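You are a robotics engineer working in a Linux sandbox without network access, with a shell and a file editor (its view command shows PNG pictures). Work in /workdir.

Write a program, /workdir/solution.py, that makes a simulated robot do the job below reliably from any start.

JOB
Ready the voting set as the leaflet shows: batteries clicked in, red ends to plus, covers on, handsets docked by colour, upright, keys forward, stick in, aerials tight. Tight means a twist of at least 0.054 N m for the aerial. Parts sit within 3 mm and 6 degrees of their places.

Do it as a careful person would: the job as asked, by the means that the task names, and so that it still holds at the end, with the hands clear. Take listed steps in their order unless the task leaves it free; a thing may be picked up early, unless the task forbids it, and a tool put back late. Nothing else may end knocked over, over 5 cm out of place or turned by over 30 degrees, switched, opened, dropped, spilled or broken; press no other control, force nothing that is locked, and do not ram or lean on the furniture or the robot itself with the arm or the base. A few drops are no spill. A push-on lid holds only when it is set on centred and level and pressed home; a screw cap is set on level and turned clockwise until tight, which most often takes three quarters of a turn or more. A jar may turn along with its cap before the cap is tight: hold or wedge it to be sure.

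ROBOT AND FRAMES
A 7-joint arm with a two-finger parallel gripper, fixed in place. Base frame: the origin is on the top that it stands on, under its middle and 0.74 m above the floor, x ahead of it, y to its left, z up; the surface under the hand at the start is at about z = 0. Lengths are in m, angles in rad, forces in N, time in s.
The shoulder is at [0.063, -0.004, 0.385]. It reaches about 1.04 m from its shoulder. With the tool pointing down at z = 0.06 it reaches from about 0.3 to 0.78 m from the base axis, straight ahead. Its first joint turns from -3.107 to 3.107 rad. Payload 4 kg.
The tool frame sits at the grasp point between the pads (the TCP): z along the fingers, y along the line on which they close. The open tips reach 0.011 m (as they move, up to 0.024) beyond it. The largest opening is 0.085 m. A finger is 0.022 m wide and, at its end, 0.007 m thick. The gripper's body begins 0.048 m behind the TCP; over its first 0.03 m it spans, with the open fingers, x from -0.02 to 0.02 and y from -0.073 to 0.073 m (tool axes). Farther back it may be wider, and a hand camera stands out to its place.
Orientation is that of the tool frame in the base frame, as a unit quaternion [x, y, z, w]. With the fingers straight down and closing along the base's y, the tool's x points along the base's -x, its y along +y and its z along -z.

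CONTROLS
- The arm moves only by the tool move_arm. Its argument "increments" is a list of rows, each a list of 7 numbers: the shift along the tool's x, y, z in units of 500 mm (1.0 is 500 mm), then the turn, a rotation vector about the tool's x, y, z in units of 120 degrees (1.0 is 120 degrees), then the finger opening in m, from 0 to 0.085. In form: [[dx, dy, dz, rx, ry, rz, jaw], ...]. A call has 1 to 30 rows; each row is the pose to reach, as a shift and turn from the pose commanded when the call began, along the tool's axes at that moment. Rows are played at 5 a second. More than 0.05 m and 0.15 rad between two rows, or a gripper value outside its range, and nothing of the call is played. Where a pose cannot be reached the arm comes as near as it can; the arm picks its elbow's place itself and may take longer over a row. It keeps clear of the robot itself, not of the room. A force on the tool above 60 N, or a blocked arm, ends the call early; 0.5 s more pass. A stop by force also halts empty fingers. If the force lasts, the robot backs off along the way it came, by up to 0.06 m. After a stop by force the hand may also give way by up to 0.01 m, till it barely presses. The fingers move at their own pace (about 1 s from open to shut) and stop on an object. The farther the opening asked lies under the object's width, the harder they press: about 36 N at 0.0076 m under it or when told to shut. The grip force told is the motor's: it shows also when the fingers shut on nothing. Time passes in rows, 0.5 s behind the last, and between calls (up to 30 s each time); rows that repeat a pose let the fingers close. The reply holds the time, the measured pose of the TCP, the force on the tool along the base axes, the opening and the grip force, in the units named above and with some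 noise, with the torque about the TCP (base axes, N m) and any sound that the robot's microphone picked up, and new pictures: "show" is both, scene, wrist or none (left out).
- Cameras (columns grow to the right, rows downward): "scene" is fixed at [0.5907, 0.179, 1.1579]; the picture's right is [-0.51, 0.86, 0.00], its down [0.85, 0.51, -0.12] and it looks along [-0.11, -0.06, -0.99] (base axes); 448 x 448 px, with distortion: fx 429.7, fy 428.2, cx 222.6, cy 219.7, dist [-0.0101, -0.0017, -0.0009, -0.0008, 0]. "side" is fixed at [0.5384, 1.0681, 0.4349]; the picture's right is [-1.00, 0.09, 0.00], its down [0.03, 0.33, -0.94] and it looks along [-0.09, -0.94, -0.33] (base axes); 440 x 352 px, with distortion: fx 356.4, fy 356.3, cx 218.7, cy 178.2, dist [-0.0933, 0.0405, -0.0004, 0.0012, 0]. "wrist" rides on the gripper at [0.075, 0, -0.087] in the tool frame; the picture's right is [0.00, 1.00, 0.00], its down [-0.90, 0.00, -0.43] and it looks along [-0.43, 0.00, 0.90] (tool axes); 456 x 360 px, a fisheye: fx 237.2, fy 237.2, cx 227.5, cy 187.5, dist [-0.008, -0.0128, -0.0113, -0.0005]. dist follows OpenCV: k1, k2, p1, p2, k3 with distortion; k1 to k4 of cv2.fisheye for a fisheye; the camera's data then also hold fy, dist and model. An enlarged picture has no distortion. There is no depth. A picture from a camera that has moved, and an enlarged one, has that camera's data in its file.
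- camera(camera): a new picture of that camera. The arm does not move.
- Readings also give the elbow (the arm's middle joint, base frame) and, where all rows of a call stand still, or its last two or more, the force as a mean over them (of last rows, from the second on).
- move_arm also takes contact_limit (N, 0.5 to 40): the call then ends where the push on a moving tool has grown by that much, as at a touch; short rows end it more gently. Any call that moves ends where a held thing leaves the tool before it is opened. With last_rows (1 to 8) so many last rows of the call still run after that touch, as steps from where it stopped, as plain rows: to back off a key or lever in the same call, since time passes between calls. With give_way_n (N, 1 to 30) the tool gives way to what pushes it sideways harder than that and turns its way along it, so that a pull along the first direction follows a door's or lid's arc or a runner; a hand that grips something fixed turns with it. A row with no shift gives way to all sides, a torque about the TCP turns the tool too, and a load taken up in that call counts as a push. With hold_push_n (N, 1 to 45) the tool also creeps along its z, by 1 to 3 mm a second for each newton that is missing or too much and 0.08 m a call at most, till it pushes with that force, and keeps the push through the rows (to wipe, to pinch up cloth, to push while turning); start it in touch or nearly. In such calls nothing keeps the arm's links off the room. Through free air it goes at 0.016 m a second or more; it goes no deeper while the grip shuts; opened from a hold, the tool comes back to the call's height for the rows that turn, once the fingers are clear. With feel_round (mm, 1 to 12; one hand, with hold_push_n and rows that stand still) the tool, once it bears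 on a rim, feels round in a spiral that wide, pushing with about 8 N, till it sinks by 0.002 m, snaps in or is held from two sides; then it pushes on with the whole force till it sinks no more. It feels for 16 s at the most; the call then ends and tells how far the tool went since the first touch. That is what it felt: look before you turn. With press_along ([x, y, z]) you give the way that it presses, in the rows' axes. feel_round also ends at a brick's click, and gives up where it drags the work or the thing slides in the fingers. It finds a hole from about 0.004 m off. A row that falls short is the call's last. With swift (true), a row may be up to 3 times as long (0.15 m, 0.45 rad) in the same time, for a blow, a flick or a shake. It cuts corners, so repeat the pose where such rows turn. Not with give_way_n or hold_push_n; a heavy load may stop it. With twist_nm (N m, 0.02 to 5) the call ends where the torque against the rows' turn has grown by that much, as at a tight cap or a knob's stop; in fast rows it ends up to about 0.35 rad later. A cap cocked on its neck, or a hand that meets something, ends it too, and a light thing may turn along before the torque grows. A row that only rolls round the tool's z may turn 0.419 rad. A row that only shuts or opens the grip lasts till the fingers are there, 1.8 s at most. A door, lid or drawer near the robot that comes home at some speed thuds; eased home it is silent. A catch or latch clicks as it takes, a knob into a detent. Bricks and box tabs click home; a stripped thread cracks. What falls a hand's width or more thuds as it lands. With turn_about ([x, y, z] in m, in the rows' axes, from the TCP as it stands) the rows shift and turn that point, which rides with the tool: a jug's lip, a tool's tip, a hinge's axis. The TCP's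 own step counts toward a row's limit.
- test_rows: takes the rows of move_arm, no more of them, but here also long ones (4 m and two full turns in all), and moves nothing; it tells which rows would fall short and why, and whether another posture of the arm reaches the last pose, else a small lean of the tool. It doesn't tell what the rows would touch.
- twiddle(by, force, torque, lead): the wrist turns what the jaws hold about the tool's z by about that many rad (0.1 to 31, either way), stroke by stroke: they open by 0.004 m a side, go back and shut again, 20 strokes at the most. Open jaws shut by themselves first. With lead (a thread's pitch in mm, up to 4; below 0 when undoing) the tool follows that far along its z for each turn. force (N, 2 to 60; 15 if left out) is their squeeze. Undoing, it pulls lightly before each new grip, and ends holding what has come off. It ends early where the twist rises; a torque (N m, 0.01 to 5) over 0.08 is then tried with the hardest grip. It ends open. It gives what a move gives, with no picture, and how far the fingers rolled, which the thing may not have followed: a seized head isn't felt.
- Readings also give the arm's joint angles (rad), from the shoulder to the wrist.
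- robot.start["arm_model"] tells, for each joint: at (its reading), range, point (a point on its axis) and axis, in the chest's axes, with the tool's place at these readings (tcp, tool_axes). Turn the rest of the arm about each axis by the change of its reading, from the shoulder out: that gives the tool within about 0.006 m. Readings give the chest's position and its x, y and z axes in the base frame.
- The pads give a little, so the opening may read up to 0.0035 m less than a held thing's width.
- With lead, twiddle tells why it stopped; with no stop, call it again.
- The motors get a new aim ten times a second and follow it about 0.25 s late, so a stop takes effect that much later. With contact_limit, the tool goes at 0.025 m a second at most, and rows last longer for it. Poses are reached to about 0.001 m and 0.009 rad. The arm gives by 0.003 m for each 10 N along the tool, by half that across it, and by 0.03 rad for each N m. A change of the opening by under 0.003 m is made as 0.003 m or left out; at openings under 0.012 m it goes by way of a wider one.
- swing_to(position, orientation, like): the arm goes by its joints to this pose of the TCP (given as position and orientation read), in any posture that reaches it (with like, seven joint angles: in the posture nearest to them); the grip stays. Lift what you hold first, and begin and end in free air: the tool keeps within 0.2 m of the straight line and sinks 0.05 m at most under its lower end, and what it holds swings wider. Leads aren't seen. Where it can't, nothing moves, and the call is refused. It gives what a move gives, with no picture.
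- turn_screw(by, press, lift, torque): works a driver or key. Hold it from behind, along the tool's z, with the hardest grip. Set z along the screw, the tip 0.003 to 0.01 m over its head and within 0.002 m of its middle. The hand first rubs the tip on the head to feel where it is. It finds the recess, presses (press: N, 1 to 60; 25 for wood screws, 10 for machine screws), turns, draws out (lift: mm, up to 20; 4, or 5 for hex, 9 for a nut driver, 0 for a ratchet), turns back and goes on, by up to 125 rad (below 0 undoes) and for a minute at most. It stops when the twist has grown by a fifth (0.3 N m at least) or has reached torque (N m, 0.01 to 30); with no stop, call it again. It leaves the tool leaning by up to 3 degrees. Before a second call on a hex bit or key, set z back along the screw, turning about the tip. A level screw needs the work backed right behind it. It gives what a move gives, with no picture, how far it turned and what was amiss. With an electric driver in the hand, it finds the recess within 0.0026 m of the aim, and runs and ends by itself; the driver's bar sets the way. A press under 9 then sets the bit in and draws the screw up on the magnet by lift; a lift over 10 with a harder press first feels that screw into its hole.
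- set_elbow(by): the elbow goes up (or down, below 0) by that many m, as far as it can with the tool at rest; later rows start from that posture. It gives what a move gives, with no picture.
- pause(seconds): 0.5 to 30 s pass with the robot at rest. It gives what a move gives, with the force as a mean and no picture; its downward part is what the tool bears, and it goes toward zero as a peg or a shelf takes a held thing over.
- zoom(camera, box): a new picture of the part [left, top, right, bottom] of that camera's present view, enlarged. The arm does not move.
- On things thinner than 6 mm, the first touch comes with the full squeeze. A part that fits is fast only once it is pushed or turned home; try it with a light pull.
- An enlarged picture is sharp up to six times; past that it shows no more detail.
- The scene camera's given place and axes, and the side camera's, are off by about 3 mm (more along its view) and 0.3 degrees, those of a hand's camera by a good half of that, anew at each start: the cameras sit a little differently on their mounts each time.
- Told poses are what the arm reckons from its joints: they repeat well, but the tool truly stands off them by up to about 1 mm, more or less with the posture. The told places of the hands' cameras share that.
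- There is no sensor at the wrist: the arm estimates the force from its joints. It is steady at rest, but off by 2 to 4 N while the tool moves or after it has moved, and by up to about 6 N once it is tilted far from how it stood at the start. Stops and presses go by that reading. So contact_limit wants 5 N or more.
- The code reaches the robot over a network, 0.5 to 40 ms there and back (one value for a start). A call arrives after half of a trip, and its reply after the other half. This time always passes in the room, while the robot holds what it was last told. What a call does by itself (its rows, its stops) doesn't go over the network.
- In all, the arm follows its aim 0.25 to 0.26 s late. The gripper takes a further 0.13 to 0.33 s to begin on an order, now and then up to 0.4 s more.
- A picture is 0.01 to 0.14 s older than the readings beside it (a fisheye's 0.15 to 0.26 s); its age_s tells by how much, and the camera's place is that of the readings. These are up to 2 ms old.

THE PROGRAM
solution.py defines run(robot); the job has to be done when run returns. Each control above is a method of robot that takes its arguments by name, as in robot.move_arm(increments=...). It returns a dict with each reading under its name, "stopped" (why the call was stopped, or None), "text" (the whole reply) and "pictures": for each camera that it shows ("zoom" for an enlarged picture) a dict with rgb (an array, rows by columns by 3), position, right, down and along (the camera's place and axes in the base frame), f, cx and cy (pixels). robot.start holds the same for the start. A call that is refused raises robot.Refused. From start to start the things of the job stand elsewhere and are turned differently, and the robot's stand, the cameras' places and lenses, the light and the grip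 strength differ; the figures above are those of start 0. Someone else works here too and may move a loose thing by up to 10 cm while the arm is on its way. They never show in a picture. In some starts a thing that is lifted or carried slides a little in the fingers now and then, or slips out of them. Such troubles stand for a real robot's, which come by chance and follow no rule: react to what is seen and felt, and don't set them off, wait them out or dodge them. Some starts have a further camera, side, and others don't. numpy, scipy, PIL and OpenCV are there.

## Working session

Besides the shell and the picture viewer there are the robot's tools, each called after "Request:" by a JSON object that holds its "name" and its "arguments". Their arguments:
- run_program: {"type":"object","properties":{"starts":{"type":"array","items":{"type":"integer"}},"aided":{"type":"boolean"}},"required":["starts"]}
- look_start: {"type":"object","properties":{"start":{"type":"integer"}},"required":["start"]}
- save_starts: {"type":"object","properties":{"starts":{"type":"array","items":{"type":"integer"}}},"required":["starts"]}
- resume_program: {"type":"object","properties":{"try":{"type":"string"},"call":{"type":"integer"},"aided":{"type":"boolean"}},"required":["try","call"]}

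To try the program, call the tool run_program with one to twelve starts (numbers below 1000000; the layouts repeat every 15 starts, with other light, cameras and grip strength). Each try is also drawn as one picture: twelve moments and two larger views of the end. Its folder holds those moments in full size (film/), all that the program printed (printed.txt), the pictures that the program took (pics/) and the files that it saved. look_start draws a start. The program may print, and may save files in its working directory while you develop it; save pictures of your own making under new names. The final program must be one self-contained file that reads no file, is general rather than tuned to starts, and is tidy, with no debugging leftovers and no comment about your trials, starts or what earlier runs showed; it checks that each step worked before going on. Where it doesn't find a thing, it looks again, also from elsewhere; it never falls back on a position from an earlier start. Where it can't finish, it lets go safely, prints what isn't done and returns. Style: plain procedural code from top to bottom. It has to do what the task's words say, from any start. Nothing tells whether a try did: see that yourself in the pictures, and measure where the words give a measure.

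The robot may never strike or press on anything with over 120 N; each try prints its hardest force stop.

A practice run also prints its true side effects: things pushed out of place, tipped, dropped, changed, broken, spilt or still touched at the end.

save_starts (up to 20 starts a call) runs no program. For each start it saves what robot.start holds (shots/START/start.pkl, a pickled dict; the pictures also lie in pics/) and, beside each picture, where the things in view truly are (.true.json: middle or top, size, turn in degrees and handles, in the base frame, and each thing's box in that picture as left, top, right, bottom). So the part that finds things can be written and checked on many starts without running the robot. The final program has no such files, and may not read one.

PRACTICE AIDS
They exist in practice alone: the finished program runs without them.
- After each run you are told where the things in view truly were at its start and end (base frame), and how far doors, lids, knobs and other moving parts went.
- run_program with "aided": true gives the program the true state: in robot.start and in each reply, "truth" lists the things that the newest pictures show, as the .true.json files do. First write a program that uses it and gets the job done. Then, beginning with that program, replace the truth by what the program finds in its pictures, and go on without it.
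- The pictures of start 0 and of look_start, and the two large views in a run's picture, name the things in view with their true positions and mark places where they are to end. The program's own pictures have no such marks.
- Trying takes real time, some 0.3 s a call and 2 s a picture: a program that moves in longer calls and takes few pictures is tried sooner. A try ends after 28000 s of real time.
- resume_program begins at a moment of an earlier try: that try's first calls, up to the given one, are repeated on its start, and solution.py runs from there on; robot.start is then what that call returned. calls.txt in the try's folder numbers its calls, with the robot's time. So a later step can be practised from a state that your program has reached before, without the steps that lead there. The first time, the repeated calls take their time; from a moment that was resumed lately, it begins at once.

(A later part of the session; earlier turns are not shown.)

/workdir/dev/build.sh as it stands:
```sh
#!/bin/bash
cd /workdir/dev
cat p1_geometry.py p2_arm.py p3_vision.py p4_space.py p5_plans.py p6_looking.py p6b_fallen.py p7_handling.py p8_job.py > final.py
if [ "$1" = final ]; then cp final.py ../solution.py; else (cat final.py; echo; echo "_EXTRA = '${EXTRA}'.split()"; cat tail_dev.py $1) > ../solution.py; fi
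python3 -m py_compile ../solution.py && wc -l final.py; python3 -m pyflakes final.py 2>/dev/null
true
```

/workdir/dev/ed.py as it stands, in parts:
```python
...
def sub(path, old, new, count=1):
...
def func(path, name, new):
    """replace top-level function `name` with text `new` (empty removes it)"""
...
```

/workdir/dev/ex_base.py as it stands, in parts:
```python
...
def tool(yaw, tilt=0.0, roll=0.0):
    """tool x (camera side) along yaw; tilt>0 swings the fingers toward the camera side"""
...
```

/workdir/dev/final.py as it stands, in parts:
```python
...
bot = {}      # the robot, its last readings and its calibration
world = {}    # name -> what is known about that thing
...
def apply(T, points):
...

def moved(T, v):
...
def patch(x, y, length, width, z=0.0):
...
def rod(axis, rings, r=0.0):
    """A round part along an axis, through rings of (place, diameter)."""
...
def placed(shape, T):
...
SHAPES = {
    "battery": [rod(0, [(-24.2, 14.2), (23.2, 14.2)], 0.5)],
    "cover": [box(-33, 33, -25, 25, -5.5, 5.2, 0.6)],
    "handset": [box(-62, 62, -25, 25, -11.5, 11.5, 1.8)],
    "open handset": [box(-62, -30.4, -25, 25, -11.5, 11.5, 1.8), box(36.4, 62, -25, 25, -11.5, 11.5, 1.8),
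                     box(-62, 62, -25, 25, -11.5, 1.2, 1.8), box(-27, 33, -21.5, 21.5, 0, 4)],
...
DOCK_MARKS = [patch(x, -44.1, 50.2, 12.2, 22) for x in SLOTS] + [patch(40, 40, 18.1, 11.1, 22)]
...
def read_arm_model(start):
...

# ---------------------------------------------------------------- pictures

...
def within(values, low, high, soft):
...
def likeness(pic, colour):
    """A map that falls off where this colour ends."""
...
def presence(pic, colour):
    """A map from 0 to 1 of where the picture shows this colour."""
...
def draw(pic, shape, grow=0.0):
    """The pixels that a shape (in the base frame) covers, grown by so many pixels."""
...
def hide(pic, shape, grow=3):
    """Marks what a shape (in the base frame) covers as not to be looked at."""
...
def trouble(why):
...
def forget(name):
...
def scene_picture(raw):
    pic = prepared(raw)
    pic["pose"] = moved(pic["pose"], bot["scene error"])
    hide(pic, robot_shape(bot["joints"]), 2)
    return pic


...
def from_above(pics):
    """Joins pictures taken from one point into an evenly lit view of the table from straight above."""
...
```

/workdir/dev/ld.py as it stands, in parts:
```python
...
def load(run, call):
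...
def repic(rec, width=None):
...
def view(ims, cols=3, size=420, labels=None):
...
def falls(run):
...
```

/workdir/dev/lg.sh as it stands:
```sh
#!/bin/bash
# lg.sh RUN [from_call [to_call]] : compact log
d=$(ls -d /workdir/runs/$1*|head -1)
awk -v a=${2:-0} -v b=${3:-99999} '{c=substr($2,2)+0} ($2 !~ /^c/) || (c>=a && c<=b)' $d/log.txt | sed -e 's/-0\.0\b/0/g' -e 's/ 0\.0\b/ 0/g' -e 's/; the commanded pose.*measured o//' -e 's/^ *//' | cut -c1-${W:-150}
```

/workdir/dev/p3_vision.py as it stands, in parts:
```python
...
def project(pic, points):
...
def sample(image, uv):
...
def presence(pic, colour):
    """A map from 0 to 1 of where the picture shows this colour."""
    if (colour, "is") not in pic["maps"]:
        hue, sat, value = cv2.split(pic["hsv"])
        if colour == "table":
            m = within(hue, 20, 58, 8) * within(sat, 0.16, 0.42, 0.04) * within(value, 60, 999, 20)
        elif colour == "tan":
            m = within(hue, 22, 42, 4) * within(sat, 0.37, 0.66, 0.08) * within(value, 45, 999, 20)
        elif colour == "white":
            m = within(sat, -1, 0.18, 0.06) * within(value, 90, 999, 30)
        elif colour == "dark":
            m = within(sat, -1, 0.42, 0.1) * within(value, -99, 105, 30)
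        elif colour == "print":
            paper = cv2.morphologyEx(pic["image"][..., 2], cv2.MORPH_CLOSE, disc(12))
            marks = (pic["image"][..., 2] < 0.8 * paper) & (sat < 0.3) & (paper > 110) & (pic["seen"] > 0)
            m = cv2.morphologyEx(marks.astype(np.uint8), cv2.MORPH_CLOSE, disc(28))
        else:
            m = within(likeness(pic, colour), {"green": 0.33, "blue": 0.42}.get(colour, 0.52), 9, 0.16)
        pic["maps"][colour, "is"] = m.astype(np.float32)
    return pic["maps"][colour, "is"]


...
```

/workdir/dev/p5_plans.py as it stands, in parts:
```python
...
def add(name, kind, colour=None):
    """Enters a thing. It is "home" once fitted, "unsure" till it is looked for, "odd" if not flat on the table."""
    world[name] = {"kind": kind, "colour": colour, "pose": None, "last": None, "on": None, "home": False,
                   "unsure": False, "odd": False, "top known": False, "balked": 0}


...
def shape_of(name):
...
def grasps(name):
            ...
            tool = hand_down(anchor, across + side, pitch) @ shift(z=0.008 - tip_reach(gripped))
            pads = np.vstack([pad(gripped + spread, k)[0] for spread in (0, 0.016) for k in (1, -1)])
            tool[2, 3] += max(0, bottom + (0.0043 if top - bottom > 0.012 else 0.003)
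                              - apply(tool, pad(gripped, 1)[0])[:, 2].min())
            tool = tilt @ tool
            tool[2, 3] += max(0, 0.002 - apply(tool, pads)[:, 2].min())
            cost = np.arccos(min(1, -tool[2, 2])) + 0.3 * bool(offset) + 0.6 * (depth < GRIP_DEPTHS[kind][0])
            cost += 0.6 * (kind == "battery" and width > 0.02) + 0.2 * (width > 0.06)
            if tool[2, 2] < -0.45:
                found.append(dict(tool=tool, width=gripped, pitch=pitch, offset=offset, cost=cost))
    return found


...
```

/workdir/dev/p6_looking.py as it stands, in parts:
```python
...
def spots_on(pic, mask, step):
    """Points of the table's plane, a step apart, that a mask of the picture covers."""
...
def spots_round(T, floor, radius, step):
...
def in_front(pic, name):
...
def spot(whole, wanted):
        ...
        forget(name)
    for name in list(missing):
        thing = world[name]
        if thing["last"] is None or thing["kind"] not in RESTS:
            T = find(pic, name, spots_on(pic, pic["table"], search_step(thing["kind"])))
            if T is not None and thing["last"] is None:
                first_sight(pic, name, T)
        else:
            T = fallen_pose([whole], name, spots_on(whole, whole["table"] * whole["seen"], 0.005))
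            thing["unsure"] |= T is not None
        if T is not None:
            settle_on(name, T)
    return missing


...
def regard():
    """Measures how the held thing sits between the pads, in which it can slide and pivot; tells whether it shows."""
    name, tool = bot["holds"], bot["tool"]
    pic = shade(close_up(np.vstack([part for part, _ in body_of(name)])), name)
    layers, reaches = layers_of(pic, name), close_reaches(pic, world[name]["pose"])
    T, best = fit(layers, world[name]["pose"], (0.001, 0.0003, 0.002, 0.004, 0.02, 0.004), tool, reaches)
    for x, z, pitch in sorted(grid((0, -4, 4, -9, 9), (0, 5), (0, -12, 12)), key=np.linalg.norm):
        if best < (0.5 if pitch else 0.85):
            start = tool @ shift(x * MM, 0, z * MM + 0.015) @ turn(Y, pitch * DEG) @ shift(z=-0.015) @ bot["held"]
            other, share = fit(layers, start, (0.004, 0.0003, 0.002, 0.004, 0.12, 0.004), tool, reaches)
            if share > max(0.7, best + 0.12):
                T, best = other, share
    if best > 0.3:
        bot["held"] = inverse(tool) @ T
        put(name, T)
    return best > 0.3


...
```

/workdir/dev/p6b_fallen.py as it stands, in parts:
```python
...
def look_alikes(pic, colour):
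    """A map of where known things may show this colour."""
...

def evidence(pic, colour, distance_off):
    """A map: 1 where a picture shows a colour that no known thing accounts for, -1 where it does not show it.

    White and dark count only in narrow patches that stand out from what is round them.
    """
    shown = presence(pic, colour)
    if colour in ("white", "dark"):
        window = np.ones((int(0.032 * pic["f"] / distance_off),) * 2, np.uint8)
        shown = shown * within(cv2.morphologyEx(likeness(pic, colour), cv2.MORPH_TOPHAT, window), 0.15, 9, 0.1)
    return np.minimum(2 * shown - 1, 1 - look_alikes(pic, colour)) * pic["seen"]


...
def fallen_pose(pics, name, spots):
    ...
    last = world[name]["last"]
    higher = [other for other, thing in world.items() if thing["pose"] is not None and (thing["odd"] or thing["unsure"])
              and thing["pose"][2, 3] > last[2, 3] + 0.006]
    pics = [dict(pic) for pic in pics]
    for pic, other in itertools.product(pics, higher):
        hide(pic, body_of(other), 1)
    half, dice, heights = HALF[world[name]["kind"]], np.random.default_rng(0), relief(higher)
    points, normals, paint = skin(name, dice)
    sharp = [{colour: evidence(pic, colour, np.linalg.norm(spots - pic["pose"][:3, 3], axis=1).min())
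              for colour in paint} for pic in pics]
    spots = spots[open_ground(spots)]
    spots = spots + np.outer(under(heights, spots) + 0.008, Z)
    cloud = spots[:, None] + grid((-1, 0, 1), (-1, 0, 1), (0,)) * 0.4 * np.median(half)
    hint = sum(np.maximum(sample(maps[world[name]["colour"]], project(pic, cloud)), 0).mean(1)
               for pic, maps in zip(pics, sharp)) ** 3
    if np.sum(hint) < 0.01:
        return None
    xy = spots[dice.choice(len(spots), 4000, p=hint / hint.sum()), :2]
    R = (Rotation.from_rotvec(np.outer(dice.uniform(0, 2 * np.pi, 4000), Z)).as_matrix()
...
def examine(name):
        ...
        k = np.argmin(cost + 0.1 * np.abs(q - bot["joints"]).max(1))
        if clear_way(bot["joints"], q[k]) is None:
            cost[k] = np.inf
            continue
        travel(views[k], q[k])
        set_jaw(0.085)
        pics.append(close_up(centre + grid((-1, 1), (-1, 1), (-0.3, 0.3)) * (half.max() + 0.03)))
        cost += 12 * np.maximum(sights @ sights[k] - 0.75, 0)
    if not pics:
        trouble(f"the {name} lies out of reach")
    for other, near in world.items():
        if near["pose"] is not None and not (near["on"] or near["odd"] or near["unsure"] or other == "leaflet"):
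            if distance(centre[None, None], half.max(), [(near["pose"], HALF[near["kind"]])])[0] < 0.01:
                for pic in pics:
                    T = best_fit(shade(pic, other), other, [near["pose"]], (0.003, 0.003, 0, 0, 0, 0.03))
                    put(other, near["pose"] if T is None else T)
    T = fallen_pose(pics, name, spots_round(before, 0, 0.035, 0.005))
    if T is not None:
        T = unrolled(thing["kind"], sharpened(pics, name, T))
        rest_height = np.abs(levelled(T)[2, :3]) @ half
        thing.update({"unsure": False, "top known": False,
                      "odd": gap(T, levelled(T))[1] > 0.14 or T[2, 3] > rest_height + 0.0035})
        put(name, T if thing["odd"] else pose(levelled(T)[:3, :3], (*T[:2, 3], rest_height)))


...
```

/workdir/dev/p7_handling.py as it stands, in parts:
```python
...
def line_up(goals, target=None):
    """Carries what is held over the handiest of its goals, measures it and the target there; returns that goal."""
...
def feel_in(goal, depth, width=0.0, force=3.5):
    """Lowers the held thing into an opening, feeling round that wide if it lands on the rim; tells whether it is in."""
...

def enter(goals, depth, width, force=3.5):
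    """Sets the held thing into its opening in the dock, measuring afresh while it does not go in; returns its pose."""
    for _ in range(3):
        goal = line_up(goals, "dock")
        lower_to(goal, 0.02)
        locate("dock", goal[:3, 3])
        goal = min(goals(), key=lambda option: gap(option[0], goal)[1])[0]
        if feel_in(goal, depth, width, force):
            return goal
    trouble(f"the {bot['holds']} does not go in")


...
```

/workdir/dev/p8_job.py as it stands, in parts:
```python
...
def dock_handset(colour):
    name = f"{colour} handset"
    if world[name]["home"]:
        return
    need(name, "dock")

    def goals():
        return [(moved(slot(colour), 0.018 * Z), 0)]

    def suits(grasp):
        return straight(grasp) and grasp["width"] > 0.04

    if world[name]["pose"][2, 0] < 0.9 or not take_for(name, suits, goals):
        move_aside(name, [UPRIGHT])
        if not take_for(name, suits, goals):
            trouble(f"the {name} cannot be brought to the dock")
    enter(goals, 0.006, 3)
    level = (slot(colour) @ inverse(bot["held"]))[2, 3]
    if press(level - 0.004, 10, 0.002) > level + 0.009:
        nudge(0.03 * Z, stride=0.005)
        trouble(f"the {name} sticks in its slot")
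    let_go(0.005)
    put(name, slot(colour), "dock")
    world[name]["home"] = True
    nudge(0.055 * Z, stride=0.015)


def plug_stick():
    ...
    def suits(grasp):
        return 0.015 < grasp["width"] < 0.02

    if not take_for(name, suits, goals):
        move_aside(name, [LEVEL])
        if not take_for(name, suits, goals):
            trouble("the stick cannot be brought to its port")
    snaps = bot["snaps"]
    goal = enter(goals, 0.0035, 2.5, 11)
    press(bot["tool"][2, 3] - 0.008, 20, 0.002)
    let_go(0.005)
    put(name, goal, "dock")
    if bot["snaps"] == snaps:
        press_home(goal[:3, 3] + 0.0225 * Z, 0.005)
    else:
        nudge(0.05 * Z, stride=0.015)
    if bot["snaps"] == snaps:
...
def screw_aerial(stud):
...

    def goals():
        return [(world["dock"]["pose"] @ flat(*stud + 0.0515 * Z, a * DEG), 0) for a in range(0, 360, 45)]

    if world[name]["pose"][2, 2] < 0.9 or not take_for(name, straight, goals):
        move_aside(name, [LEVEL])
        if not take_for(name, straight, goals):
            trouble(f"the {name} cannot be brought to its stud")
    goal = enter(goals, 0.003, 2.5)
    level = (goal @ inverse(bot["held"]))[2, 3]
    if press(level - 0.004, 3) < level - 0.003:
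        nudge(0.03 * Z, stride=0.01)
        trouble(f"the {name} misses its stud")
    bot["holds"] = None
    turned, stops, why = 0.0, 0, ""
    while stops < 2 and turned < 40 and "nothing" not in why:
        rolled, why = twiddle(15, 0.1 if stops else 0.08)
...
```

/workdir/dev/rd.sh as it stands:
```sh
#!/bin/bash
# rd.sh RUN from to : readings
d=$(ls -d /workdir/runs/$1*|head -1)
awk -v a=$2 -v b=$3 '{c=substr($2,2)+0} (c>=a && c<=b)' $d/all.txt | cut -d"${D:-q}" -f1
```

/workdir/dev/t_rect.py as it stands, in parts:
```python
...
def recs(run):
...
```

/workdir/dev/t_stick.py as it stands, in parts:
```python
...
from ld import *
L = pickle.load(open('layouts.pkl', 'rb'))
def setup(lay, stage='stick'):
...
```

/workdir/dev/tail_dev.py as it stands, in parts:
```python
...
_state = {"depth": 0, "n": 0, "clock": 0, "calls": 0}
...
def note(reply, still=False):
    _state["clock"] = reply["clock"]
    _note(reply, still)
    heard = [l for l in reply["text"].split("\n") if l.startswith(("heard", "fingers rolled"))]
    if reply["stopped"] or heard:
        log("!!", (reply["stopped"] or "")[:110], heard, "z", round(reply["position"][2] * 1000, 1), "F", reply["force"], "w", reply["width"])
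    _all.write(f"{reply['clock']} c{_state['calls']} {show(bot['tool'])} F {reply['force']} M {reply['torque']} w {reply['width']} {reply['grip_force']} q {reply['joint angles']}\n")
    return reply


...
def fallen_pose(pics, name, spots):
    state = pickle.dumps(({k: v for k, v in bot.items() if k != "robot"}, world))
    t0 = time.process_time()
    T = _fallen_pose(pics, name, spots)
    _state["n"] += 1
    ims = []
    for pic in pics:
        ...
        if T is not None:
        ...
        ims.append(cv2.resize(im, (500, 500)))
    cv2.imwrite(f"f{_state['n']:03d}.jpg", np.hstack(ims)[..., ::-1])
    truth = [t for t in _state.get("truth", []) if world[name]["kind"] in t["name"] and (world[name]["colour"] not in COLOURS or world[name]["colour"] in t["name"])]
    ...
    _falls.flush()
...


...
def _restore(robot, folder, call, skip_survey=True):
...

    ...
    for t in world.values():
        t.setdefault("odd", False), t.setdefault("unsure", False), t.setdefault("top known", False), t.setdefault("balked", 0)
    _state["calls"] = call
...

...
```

```bash
cd /workdir/dev && W=150 ./lg.sh 032_start3 | grep -v -E "^[0-9.]+ c[0-9]+ +(->|let_go|followed|low way|press|line_up)" | cut -d' ' -f2- | head -48
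```

```text
c995   RESUMED /workdir/runs/029_start3/all.txt c995
c995   take stick fn
c1002   locate f001 stick d [1.1 -4.2 0 0 0 -0.3] share 0.76 at [212.6 -228.7 35.0 0 0 56.2]
c1015   regard f002 stick d [-0.4 -1.8 -0.2 -0.1 0 0] share 0.53 at [467.8 29.3 124.5 -0.5 0.2 -144.8]
c1017   locate f003 dock d [0.7 -0.9 -0.6 0 0 0] share 0.94 at [460.4 -27.8 22.6 0 0 35.0]
c1025  locate f004 dock d [-0.1 -0.8 -0.2 0 0 0.1] share 0.90 at [460.8 -28.5 22.4 0 0 35.1]
c1025  feel_in [470.5 27.3 63.9 0 0 -144.9] 0.0035 2.5000 11
c1048   regard f005 stick d [0.2 2.6 -1.1 0.1 0 0] share 0.57 at [472.6 25.1 122.8 -0.1 0 -144.8]
c1050   locate f006 dock d [-0.5 0.3 -0.2 0 0 -0.1] share 0.93 at [460.3 -28.5 22.2 0 0 35.0]
c1055  locate f007 dock d [0.3 -0.8 0.1 0 0 0] share 0.90 at [460.9 -28.9 22.3 0 0 35.0]
c1055  feel_in [470.8 26.8 63.8 0 0 -145.0] 0.0035 2.5000 11
c1070   !! stopped in row 5: it sank and bears again, or is held from two sides [] z 85.7 F [-0.3, 0.4, -0.3] w 0.0187
c1079   !!  ['heard: snap'] z 78.2 F [-1.9, 0.5, 8.8] w 0.0187
c1083  take aerial 2 fn
c1083  move_aside aerial 2 list
c1083   take aerial 2 fn
c1090    locate f008 aerial 2 d [1.2 -2.2 0.2 0.1 0 -0.2] share 0.79 at [238.5 -185.8 49.7 0 0.1 56.3]
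c1096   set_down [350.0 -290.0 45.5 0 0 60.0]
c1097     !! stopped in row 6: the held thing left the toolne [] z 146.5 F [-1.1, 0.4, 0.5] w 0.0016
c1098     trouble the aerial 2 slipped out of the fingers
c1099  survey
c1105   fallen f009 aerial 2 [501.1 -18.1 51.2 90.1 31.0 44.3] yaw 47 tilt 92 truth ([0.293, -0.237, 0.046], -124.0, 0) 0.6s
c1105   overview f010
c1105   examine aerial 2
c1115    fallen f011 aerial 2 None  truth ([0.293, -0.237, 0.046], -124.0, 0) 1.0s
c1115  take aerial 1 fn
c1124   locate f012 aerial 1 d [1.2 -2.3 0.4 0.2 0 0.2] share 0.68 at [183.4 -269.2 49.9 0.1 0.1 56.7]
c1135   regard f013 aerial 1 d [-0.2 0.4 0.3 0.2 0.1 0] share 0.75 at [340.1 -59.6 156.1 -0.3 0.2 169.8]
c1137   locate f014 dock d [-0.1 0.5 0.4 0 0 0.3] share 0.98 at [459.9 -27.4 22.7 0 0 35.0]
c1143  locate f015 dock d [0 0.2 0 0 0 0] share 0.97 at [459.7 -27.2 22.7 0 0 35.0]
c1143  feel_in [339.8 -60.0 96.2 0 0 170.0] 0.0030 2.5000 3.5000
c1156  !!  ['fingers rolled: 14.992'] z 133.6 F [0.7, -0.4, -0.1] w 0.0177
c1157  !! the twist at the wrist rose to the torque asked for ['fingers rolled: 9.652'] z 132.0 F [0.1, -0.6, -0.3] w 0.0177
c1158  !! the twist at the wrist rose to the torque asked for ['fingers rolled: 0.035'] z 131.8 F [0.4, 0.2, -1.2] w 0.0177
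c1160  trouble no further aerial has been found
c1160  survey
c1166   fallen f016 aerial 2 [498.9 -15.9 52.1 93.3 30.6 45.1] yaw 47 tilt 95 truth ([0.339, -0.059, 0.091], -8.0, 0) 0.6s
c1166   overview f017
c1166   examine aerial 2
c1175    fallen f018 aerial 2 None  truth ([0.339, -0.059, 0.091], -8.0, 0) 1.0s
c1175  trouble no further aerial has been found
c1175  survey
c1182   fallen f019 aerial 2 [497.3 -16.6 51.9 92.6 32.3 46.5] yaw 49 tilt 94 truth ([0.339, -0.059, 0.091], -8.0, 0) 0.7s
c1182   overview f020
c1182   examine aerial 2
c1190    fallen f021 aerial 2 None  truth ([0.339, -0.059, 0.091], -8.0, 0) 1.0s
c1190  trouble no further aerial has been found
c1190  survey
```

```bash
cd /workdir/dev && python3 mm.py 032_start3:2,5,9,10; ./rd.sh 032_start3 1025 1047
```

```text
1198.4 c1026 [465.8 34.5 103.6 63.6 122.3 -26.4] F [-1.1, 0.3, -1.2] M [-0.11, -0.22, -0.13] w 0.0187 29.3 
1199.5 c1027 [465.0 35.2 91.0 63.5 122.2 -26.5] F [-0.4, -0.7, -0.7] M [0.01, -0.21, 0.04] w 0.0187 29.6 
1200.4 c1028 [464.3 34.3 89.7 63.5 122.3 -26.6] F [-0.4, -0.4, -0.6] M [-0.02, -0.2, -0.02] w 0.0187 29.6 
1201.3 c1029 [465.4 35.7 89.8 63.5 122.2 -26.5] F [-1.0, -0.6, -1.0] M [-0.1, -0.23, 0.01] w 0.0187 28.9 
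1202.2 c1030 [465.7 34.1 88.7 63.7 122.3 -25.9] F [-1.9, 0.2, -1.5] M [-0.21, -0.32, 0.01] w 0.0187 29.8 
1203.2 c1031 [464.9 34.6 89.8 63.8 122.1 -26.0] F [-1.1, -0.3, -1.7] M [-0.11, -0.18, -0.17] w 0.0187 28.9 
1203.8 c1032 [464.8 34.7 88.6 63.8 122.1 -26.0] F [-0.9, 0.1, -1.6] M [-0.15, -0.1, -0.13] w 0.0187 29.7 
1204.6 c1033 [464.9 34.8 88.4 63.8 122.1 -26.0] F [-1.3, 0.1, 0.5] M [-0.17, -0.12, -0.06] w 0.0187 29.6 
1205.3 c1034 [464.9 34.8 88.4 63.8 122.1 -26.0] F [-1.9, 0.1, 3.5] M [-0.19, -0.1, -0.06] w 0.0187 29.8 
1206.0 c1035 [464.9 34.8 88.4 63.6 122.1 -26.1] F [-2.0, 0.2, 3.9] M [-0.19, -0.12, -0.06] w 0.0187 29.5 
1206.7 c1036 [464.9 34.9 88.4 63.6 122.1 -26.1] F [-2.6, 0.2, 6.1] M [-0.22, -0.11, -0.07] w 0.0187 29.5 
1207.4 c1037 [465.1 35.0 88.4 63.7 122.1 -26.4] F [-3.5, 0.5, 10.8] M [-0.28, -0.04, -0.13] w 0.0187 29.4 
1208.1 c1038 [465.2 34.8 88.4 63.7 122.4 -26.3] F [-1.5, -0.1, 1.9] M [-0.17, -0.1, -0.13] w 0.0187 29.6 
1224.8 c1039 [466.9 36.2 88.5 65.2 122.0 -26.9] F [-2.9, 1.0, 1.1] M [-0.29, -0.21, -0.19] w 0.0187 29.4 
1225.5 c1040 [466.7 36.2 88.5 64.1 122.3 -26.4] F [-2.7, 0.7, 3.4] M [-0.38, -0.18, -0.26] w 0.0187 30.2 
1226.2 c1041 [466.7 36.2 88.5 63.9 122.4 -26.6] F [-4.5, 1.4, 6.2] M [-0.34, -0.19, -0.24] w 0.0187 29.7 
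1226.9 c1042 [466.7 36.3 88.4 63.8 122.2 -26.6] F [-3.4, 1.3, 8.1] M [-0.44, -0.19, -0.25] w 0.0187 29.7 
1227.6 c1043 [466.7 36.3 88.4 63.8 122.2 -26.6] F [-5.5, 2.2, 10.8] M [-0.47, -0.13, -0.28] w 0.0187 29.6 
1228.3 c1044 [466.8 36.2 88.4 63.9 122.3 -26.6] F [-2.4, 0.8, 3.5] M [-0.41, -0.24, -0.24] w 0.0187 29.7 
1229.6 c1045 [466.4 35.5 116.7 64.1 122.3 -26.4] F [-1.7, 0.7, -3.6] M [-0.33, -0.28, -0.22] w 0.0187 30.4 
1230.7 c1046 [465.8 34.5 143.4 63.5 122.7 -26.3] F [-0.7, 0.0, -3.3] M [-0.22, -0.22, -0.22] w 0.0187 29.7 
1231.7 c1047 [465.9 34.7 143.9 63.4 122.6 -26.3] F [-0.6, 0.2, -3.3] M [-0.21, -0.16, -0.21] w 0.0187 29.1 
```

View /workdir/dev/a.png

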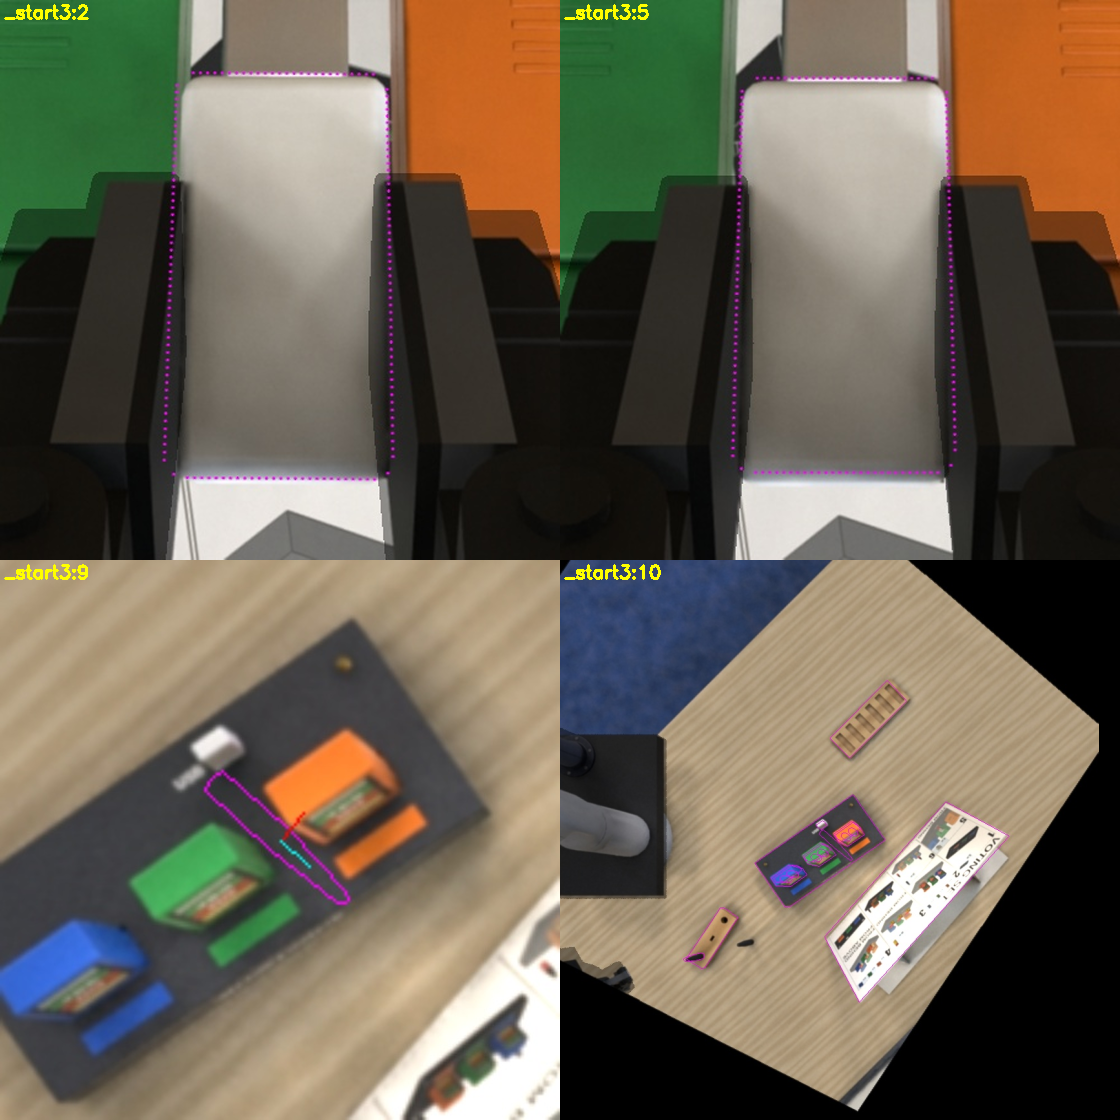

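```bash
cd /workdir/dev && python3 - <<'E'
from ed import *
sub('p6_looking.py', '''    if best > 0.3:
        bot["held"]''', '''    if name == "stick":
        sight, sideways = world[name]["pose"][:3, 3] - pic["pose"][:3, 3], np.array([1, 1, 0.06])
        T = moved(T, -sight * ((T - world[name]["pose"])[:3, 3] * sideways @ sight) / (sight * sideways @ sight))
    if best > 0.3:
        bot["held"]''')
sub('p6_looking.py', '''    """Measures how the held thing sits between the pads, in which it can slide and pivot; tells whether it shows."""
''', '''    """Measures how the held thing sits between the pads, in which it can slide and pivot; tells whether it shows.

    The stick is too small to tell its distance by, so it is taken to have slid down rather than sideways.
    """
''')
sub('p5_plans.py', '''            if tool[2, 2] < -0.45:
                found''', '''            cost += 1.5 * (kind == "stick") * np.arccos(np.clip(-tool[:3, 2] @ T[:3, 2], 0, 1))
            if tool[2, 2] < -0.45:
                found''')
sub('p7_handling.py', '''    for _ in range(3):
        goal = line_up(goals, "dock")''', '''    for wider in (0, 1.5, 3):
        goal = line_up(goals, "dock")''')
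sub('p7_handling.py', 'if feel_in(goal, depth, width, force):', 'if feel_in(goal, depth, 3 + wider, force):')
sub('p7_handling.py', 'def enter(goals, depth, width, force=3.5):', 'def enter(goals, depth, force=3.5):')
sub('p8_job.py', 'enter(goals, 0.006, 3)', 'enter(goals, 0.006)')
sub('p8_job.py', 'enter(goals, 0.0035, 2.5, 11)', 'enter(goals, 0.0035, 11)')
sub('p8_job.py', 'enter(goals, 0.003, 2.5)', 'enter(goals, 0.003)')
func('p6b_fallen.py', 'evidence', '''
def evidence(pic, colour, depth):
    """A map: 1 where a picture shows a colour that no known thing accounts for, -1 where it does not show it.

    White and dark count only in narrow patches that stand out from the ground round them.
    """
    shown = presence(pic, colour)
    if colour in ("white", "dark"):
        clutter = [part for name, thing in world.items() if thing["pose"] is not None and in_front(pic, name)
                   for part in placed(DOCK_MARKS if name == "dock" else SHAPES[thing["kind"]], thing["pose"])
                   if thing["kind"] not in ("rack", "holder")]
        level = np.where((draw(pic, clutter, 4) > 0) | (pic["seen"] == 0), np.float32(9), likeness(pic, colour))
        ground = cv2.morphologyEx(level, cv2.MORPH_OPEN, np.ones((int(0.016 * pic["f"] / depth) * 2 + 1,) * 2))
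        shown = shown * within(likeness(pic, colour) - ground, 0.15, 9, 0.1)
    return np.minimum(2 * shown - 1, 1 - look_alikes(pic, colour)) * pic["seen"]
''')
sub('p5_plans.py', '''"top known": False, "balked": 0}''', '''"top known": False, "balked": 0, "blanks": []}''')
sub('p6_looking.py', '''            T = fallen_pose([whole], name, spots_on(whole, whole["table"] * whole["seen"], 0.005))
            thing["unsure"] |= T is not None
''', '''            view = dict(whole)
            hide(view, [part for blank in thing["blanks"] for part in placed(shape_of(name), blank)], 4)
            T = fallen_pose([view], name, spots_on(view, view["table"] * view["seen"], 0.005))
            thing["unsure"] |= T is not None
            if T is None:
                thing["blanks"].clear()
''')
sub('p6b_fallen.py', '''    if not pics:
        trouble(f"the {name} lies out of reach")
''', '')
sub('p6b_fallen.py', '''    T = fallen_pose(pics, name, spots_round(before, 0, 0.035, 0.005))
    if T is not None:
''', '''    T = fallen_pose(pics, name, spots_round(before, 0, 0.035, 0.005))
    if T is None:
        thing["blanks"].append(before)
    else:
''')
sub('tail_dev.py', '''t.setdefault("balked", 0)''', '''t.setdefault("balked", 0), t.setdefault("blanks", [])''')
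sub('tail_dev.py', '''    cv2.imwrite(f"f{_state['n']:03d}.jpg", np.hstack(ims)[..., ::-1])''', '''    ims and cv2.imwrite(f"f{_state['n']:03d}.jpg", np.hstack(ims)[..., ::-1])''')
E
./build.sh; python3 t_fall.py stick,aerial 029_start0 029_start2 029_start3 032_start3
```

```text
2336 final.py
029_start0 stick 1 ([0.269, -0.377, 0.01], -96.0, 90) (  3.9   9.1  11.4 y -29 t  34)  0.7s
029_start2 stick 1 ([0.415, 0.195, 0.005], -150.0, 90) (  0.4  -0.9   4.4 y  -5 t  76)  0.7s
029_start2 stick 2 ([0.415, 0.195, 0.005], -150.0, 90) (  0.8  -0.9   0.1 y   1 t  87) ( -0.1  -0.3  -1.6 y  -0 t  89) zaxis [-0.5   0.87  0.02] 1.1s
029_start2 stick 1 ([0.381, 0.19, 0.005], -90.0, 90) (  1.3   0.6   3.5 y  -3 t  78)  0.7s
029_start2 stick 2 ([0.381, 0.19, 0.005], -90.0, 90) (-10.6   1.0   0.8 y  -0 t  88) (  0.1   0.2  -0.7 y  -0 t  90) zaxis [-1.  0.  0.] 1.1s
029_start2 stick 1 ([0.41, 0.19, 0.023], 179.0, 180) ( -0.9   0.8   0.1 y   1 t   2)  0.7s
029_start3 stick 1 ([0.429, 0.176, 0.005], 0.0, 90) (  4.2  -3.2  12.5 y  22 t  54)  0.7s
032_start3 aerial 2 1 ([0.293, -0.237, 0.046], -124.0, 0) (  1.8   0.7  -0.5 y  62 t   0)  0.7s
032_start3 aerial 2 2 ([0.293, -0.237, 0.046], -124.0, 0) None  1.0s
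032_start3 aerial 2 1 ([0.339, -0.059, 0.091], -8.0, 0) (193.0 134.3  -4.0 y -70 t 156)  0.7s
032_start3 aerial 2 2 ([0.339, -0.059, 0.091], -8.0, 0) None  1.0s
```

```bash
cd /workdir/dev && cat > t_ev.py <<'E'
from ld import *
run, kind = sys.argv[1:3]; which = [int(a) for a in sys.argv[3:]]
ims = []
for k, (pics, name, spots, truth) in enumerate([x for x in falls(run) if kind in x[1]] and ((p, n, s, t) for p, n, s, t in falls(run) if kind in n)):
    if k not in which: continue
    F.forget(name)
    for pic in pics:
        e = F.evidence(pic, F.world[name]['colour'], np.linalg.norm(spots - pic["pose"][:3, 3], axis=1).min())
        im = np.clip(pic['image'] * (0.5 + 0.5 * pic['seen'][..., None]), 0, 255)
        im2 = im.copy(); im2[e > 0] = (255, 0, 255)
        if len(pics) == 1: im, im2 = (x[380:800, 250:670] for x in (im, im2))
        ims += [im.astype(np.uint8), im2.astype(np.uint8)]
view(ims, 2 if len(ims) <= 4 else 4, 600 if len(ims) <= 4 else 320)
E
python3 t_ev.py 032_start3 aerial 0 2
```

```text
(no output)
```

View /workdir/dev/a.png

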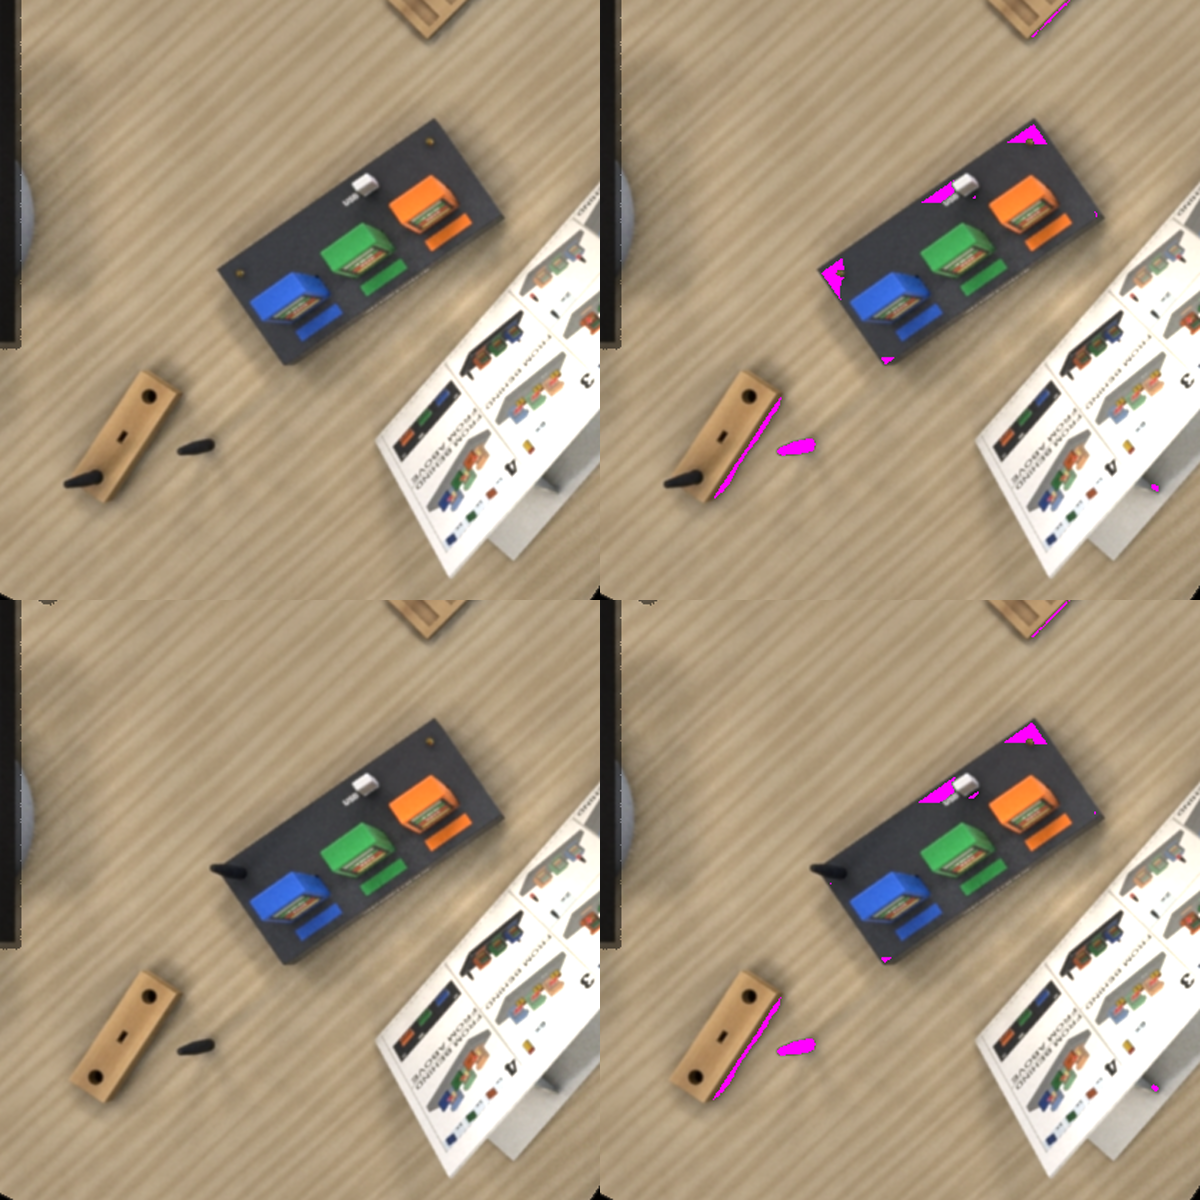

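```bash
cd /workdir/dev && cat > t_lv.py <<'E'
from ld import *
import json
for n in list(range(15)) + [16, 17, 19, 20, 30, 35, 50, 1004, 2005]:
    st = pickle.load(open(f'../shots/{n}/start.pkl', 'rb'))
    L = pickle.load(open('layouts.pkl', 'rb'))[n % 15]
    F.bot.clear(); F.read_arm_model(st); F.bot.update({'joints': np.array(st['joint angles']), 'width': 0.085, 'scene error': np.zeros(3)})
    pic = F.from_above([F.scene_picture(st['pictures']['scene'])])
    v = pic['hsv'][..., 2]
    def lv(shape, er=0):
        m = F.draw(pic, shape) > 0
        m &= pic['seen'] > 0
        return np.percentile(v[m], [10, 50]).round() if m.sum() > 10 else None
    print(n, 'dock', lv(F.placed([F.patch(0, 25, 200, 40, 22)], L['dock'])), 'aerials', [lv(F.placed(F.SHAPES['aerial'], L[a])) for a in ('aerial 1', 'aerial 2')])
E
python3 t_lv.py; python3 mm.py 031_start0:8,14,15,16 032_start3:13,15
```

```text
0 dock [82. 87.] aerials [array([ 44., 113.]), array([ 29., 112.])]
1 dock [84. 90.] aerials [array([40., 70.]), array([33., 65.])]
2 dock [77. 84.] aerials [array([108., 165.]), array([ 79., 145.])]
3 dock [78. 81.] aerials [array([41., 89.]), array([34., 92.])]
4 dock [80. 93.] aerials [array([ 57., 127.]), array([ 51., 130.])]
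5 dock [71. 76.] aerials [array([42., 67.]), array([31., 54.])]
6 dock [84. 88.] aerials [array([37., 69.]), array([32., 62.])]
7 dock [79. 85.] aerials [array([49., 68.]), array([42., 66.])]
8 dock [83. 90.] aerials [array([35., 53.]), array([34., 58.])]
9 dock [73. 78.] aerials [array([30., 56.]), array([31., 71.])]
10 dock [84. 88.] aerials [array([28., 57.]), array([24., 55.])]
11 dock [80. 84.] aerials [array([44., 76.]), array([41., 79.])]
12 dock None aerials [None, None]
13 dock [80. 83.] aerials [array([ 46., 137.]), array([138., 144.])]
14 dock [82. 85.] aerials [array([ 51., 127.]), array([ 62., 175.])]
16 dock [83. 87.] aerials [array([35., 97.]), array([ 33., 106.])]
17 dock None aerials [array([40., 72.]), array([35., 58.])]
19 dock [84. 97.] aerials [array([ 54., 111.]), array([ 45., 105.])]
20 dock [78. 82.] aerials [array([124., 179.]), array([118., 157.])]
30 dock [79. 83.] aerials [array([51., 91.]), array([42., 80.])]
35 dock [80. 83.] aerials [array([ 60., 117.]), array([ 44., 106.])]
50 dock [86. 90.] aerials [array([ 36., 147.]), array([ 33., 154.])]
1004 dock [83. 86.] aerials [array([36., 92.]), array([29., 87.])]
2005 dock [81. 84.] aerials [array([ 46., 143.]), array([ 38., 132.])]
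```

View /workdir/dev/a.png

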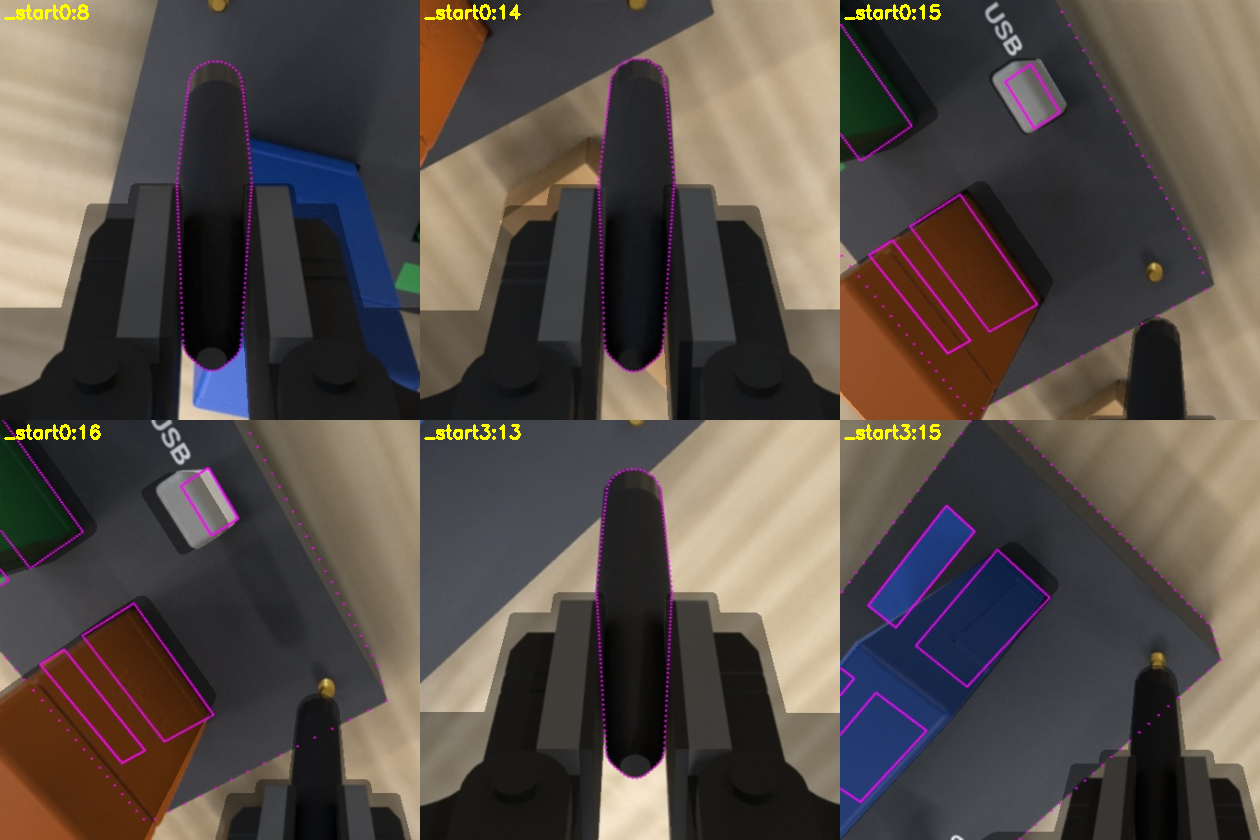

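```bash
cd /workdir/dev && python3 - <<'E'
from ed import *
func('p6b_fallen.py', 'evidence', '''
def evidence(pic, colour):
    """A map: 1 where a picture shows a colour that no known thing accounts for, -1 where it does not show it."""
    shown = presence(pic, colour) + presence(pic, "black" if colour == "dark" else colour) - 1
    return np.minimum(shown, 1 - look_alikes(pic, colour)) * pic["seen"]
''')
sub('p6b_fallen.py', '''    sharp = [{colour: evidence(pic, colour, np.linalg.norm(spots - pic["pose"][:3, 3], axis=1).min())
              for colour in paint} for pic in pics]
''', '''    sharp = [{colour: evidence(pic, colour) for colour in paint} for pic in pics]
''')
sub('p3_vision.py', '''        elif colour == "print":
            paper''', '''        elif colour == "black":
            m = within(sat, -1, 0.42, 0.1) * within(value, -99, 62, 24)
        elif colour == "print":
            paper''')
E
./build.sh; python3 t_fall.py stick,aerial 029_start0 029_start2 029_start3 032_start3
cat > t_stud.py <<'E'
from t_rect import *
ims = []
for run in sys.argv[1:]:
    for f, c, l, rec, T in recs(run):
        if 'locate' in l and 'dock' in l:
            pic = repic(rec)
            for s in F.STUDS:
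                uv = F.project(pic, F.apply(T, s + (0, 0, 0.004)))
                if 40 < uv[0] < 410 and 40 < uv[1] < 410:
                    im = np.clip(pic['image'], 0, 255).astype(np.uint8)
                    K = 6; x0, y0 = int(uv[0]) - 30, int(uv[1]) - 30
                    im = cv2.resize(im[y0:y0 + 60, x0:x0 + 60], None, fx=K, fy=K, interpolation=cv2.INTER_CUBIC)
                    pts = F.apply(T, F.rod(2, [(22, 5.5), (32, 5.5)])[0] + s * (1, 1, 0))
                    for u in (F.project(pic, pts) - (x0, y0) + 0.5) * K: cv2.circle(im, tuple(map(int, u)), 1, (255, 0, 255), -1)
                    ims.append(im); print(run, f, np.round(F.sample(pic['hsv'], uv[None])[0], 2))
view(ims[:12], 4, 300)
E
python3 t_stud.py 031_start0 032_start3 028_start1
```

```text
2327 final.py
029_start0 stick 1 ([0.269, -0.377, 0.01], -96.0, 90) ( -0.7  -9.0   0.0 y -67 t  87)  0.7s
029_start2 stick 1 ([0.415, 0.195, 0.005], -150.0, 90) (  0.3  -0.4   4.5 y  -6 t  77)  0.6s
029_start2 stick 2 ([0.415, 0.195, 0.005], -150.0, 90) (  1.1  -1.2   0.4 y   0 t  85) ( -0.1  -0.3  -1.6 y  -0 t  89) zaxis [-0.5   0.87  0.02] 1.0s
029_start2 stick 1 ([0.381, 0.19, 0.005], -90.0, 90) (  1.4   0.6   3.7 y  -4 t  77)  0.6s
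029_start2 stick 2 ([0.381, 0.19, 0.005], -90.0, 90) (-10.6   0.9   0.5 y  -0 t  85) (  0.1   0.2  -0.6 y  -0 t  90) zaxis [-1.  0. -0.] 1.0s
029_start2 stick 1 ([0.41, 0.19, 0.023], 179.0, 180) ( -0.7   0.5   0.1 y   0 t   2)  0.6s
029_start3 stick 1 ([0.429, 0.176, 0.005], 0.0, 90) (  4.3  -3.2  12.6 y  21 t  53)  0.6s
032_start3 aerial 2 1 ([0.293, -0.237, 0.046], -124.0, 0) (177.6 243.7   5.3 y  68 t  89)  0.6s
032_start3 aerial 2 2 ([0.293, -0.237, 0.046], -124.0, 0) (205.7 217.5   5.3 y -30 t  94) (205.7 217.5   5.3 y  60 t  94) zaxis [ 0.43 -0.9  -0.07] 0.9s
032_start3 aerial 2 1 ([0.339, -0.059, 0.091], -8.0, 0) (138.6  72.1 -39.3 y -42 t  90)  0.6s
032_start3 aerial 2 2 ([0.339, -0.059, 0.091], -8.0, 0) (159.7  39.0 -39.4 y  33 t  94) (159.7  39.0 -39.4 y -57 t  94) zaxis [ 0.43 -0.9  -0.07] 0.9s
031_start0 003 [ 45.36   0.56 179.77]
031_start0 004 [ 42.9    0.69 144.67]
031_start0 009 [ 41.38   0.64 155.12]
031_start0 010 [ 40.56   0.64 160.95]
031_start0 015 [23.69  0.19 58.55]
031_start0 016 [ 43.     0.64 131.53]
032_start3 003 [ 41.19   0.7  169.54]
032_start3 004 [36.93  0.85 90.27]
032_start3 006 [ 40.31   0.78 122.04]
032_start3 007 [ 35.88   0.82 101.8 ]
032_start3 014 [ 43.46   0.61 151.63]
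032_start3 015 [ 43.01   0.63 140.94]
028_start1 073 [ 42.31   0.68 119.13]
028_start1 074 [ 41.98   0.67 121.53]
028_start1 085 [ 45.56   0.59 134.01]
028_start1 086 [ 46.69   0.6  131.25]
028_start1 093 [ 46.19   0.53 177.12]
028_start1 096 [ 43.42   0.62 132.1 ]
028_start1 097 [ 42.49   0.66 113.84]
028_start1 100 [ 45.1    0.61 130.67]
028_start1 101 [ 44.9    0.65 103.51]
```

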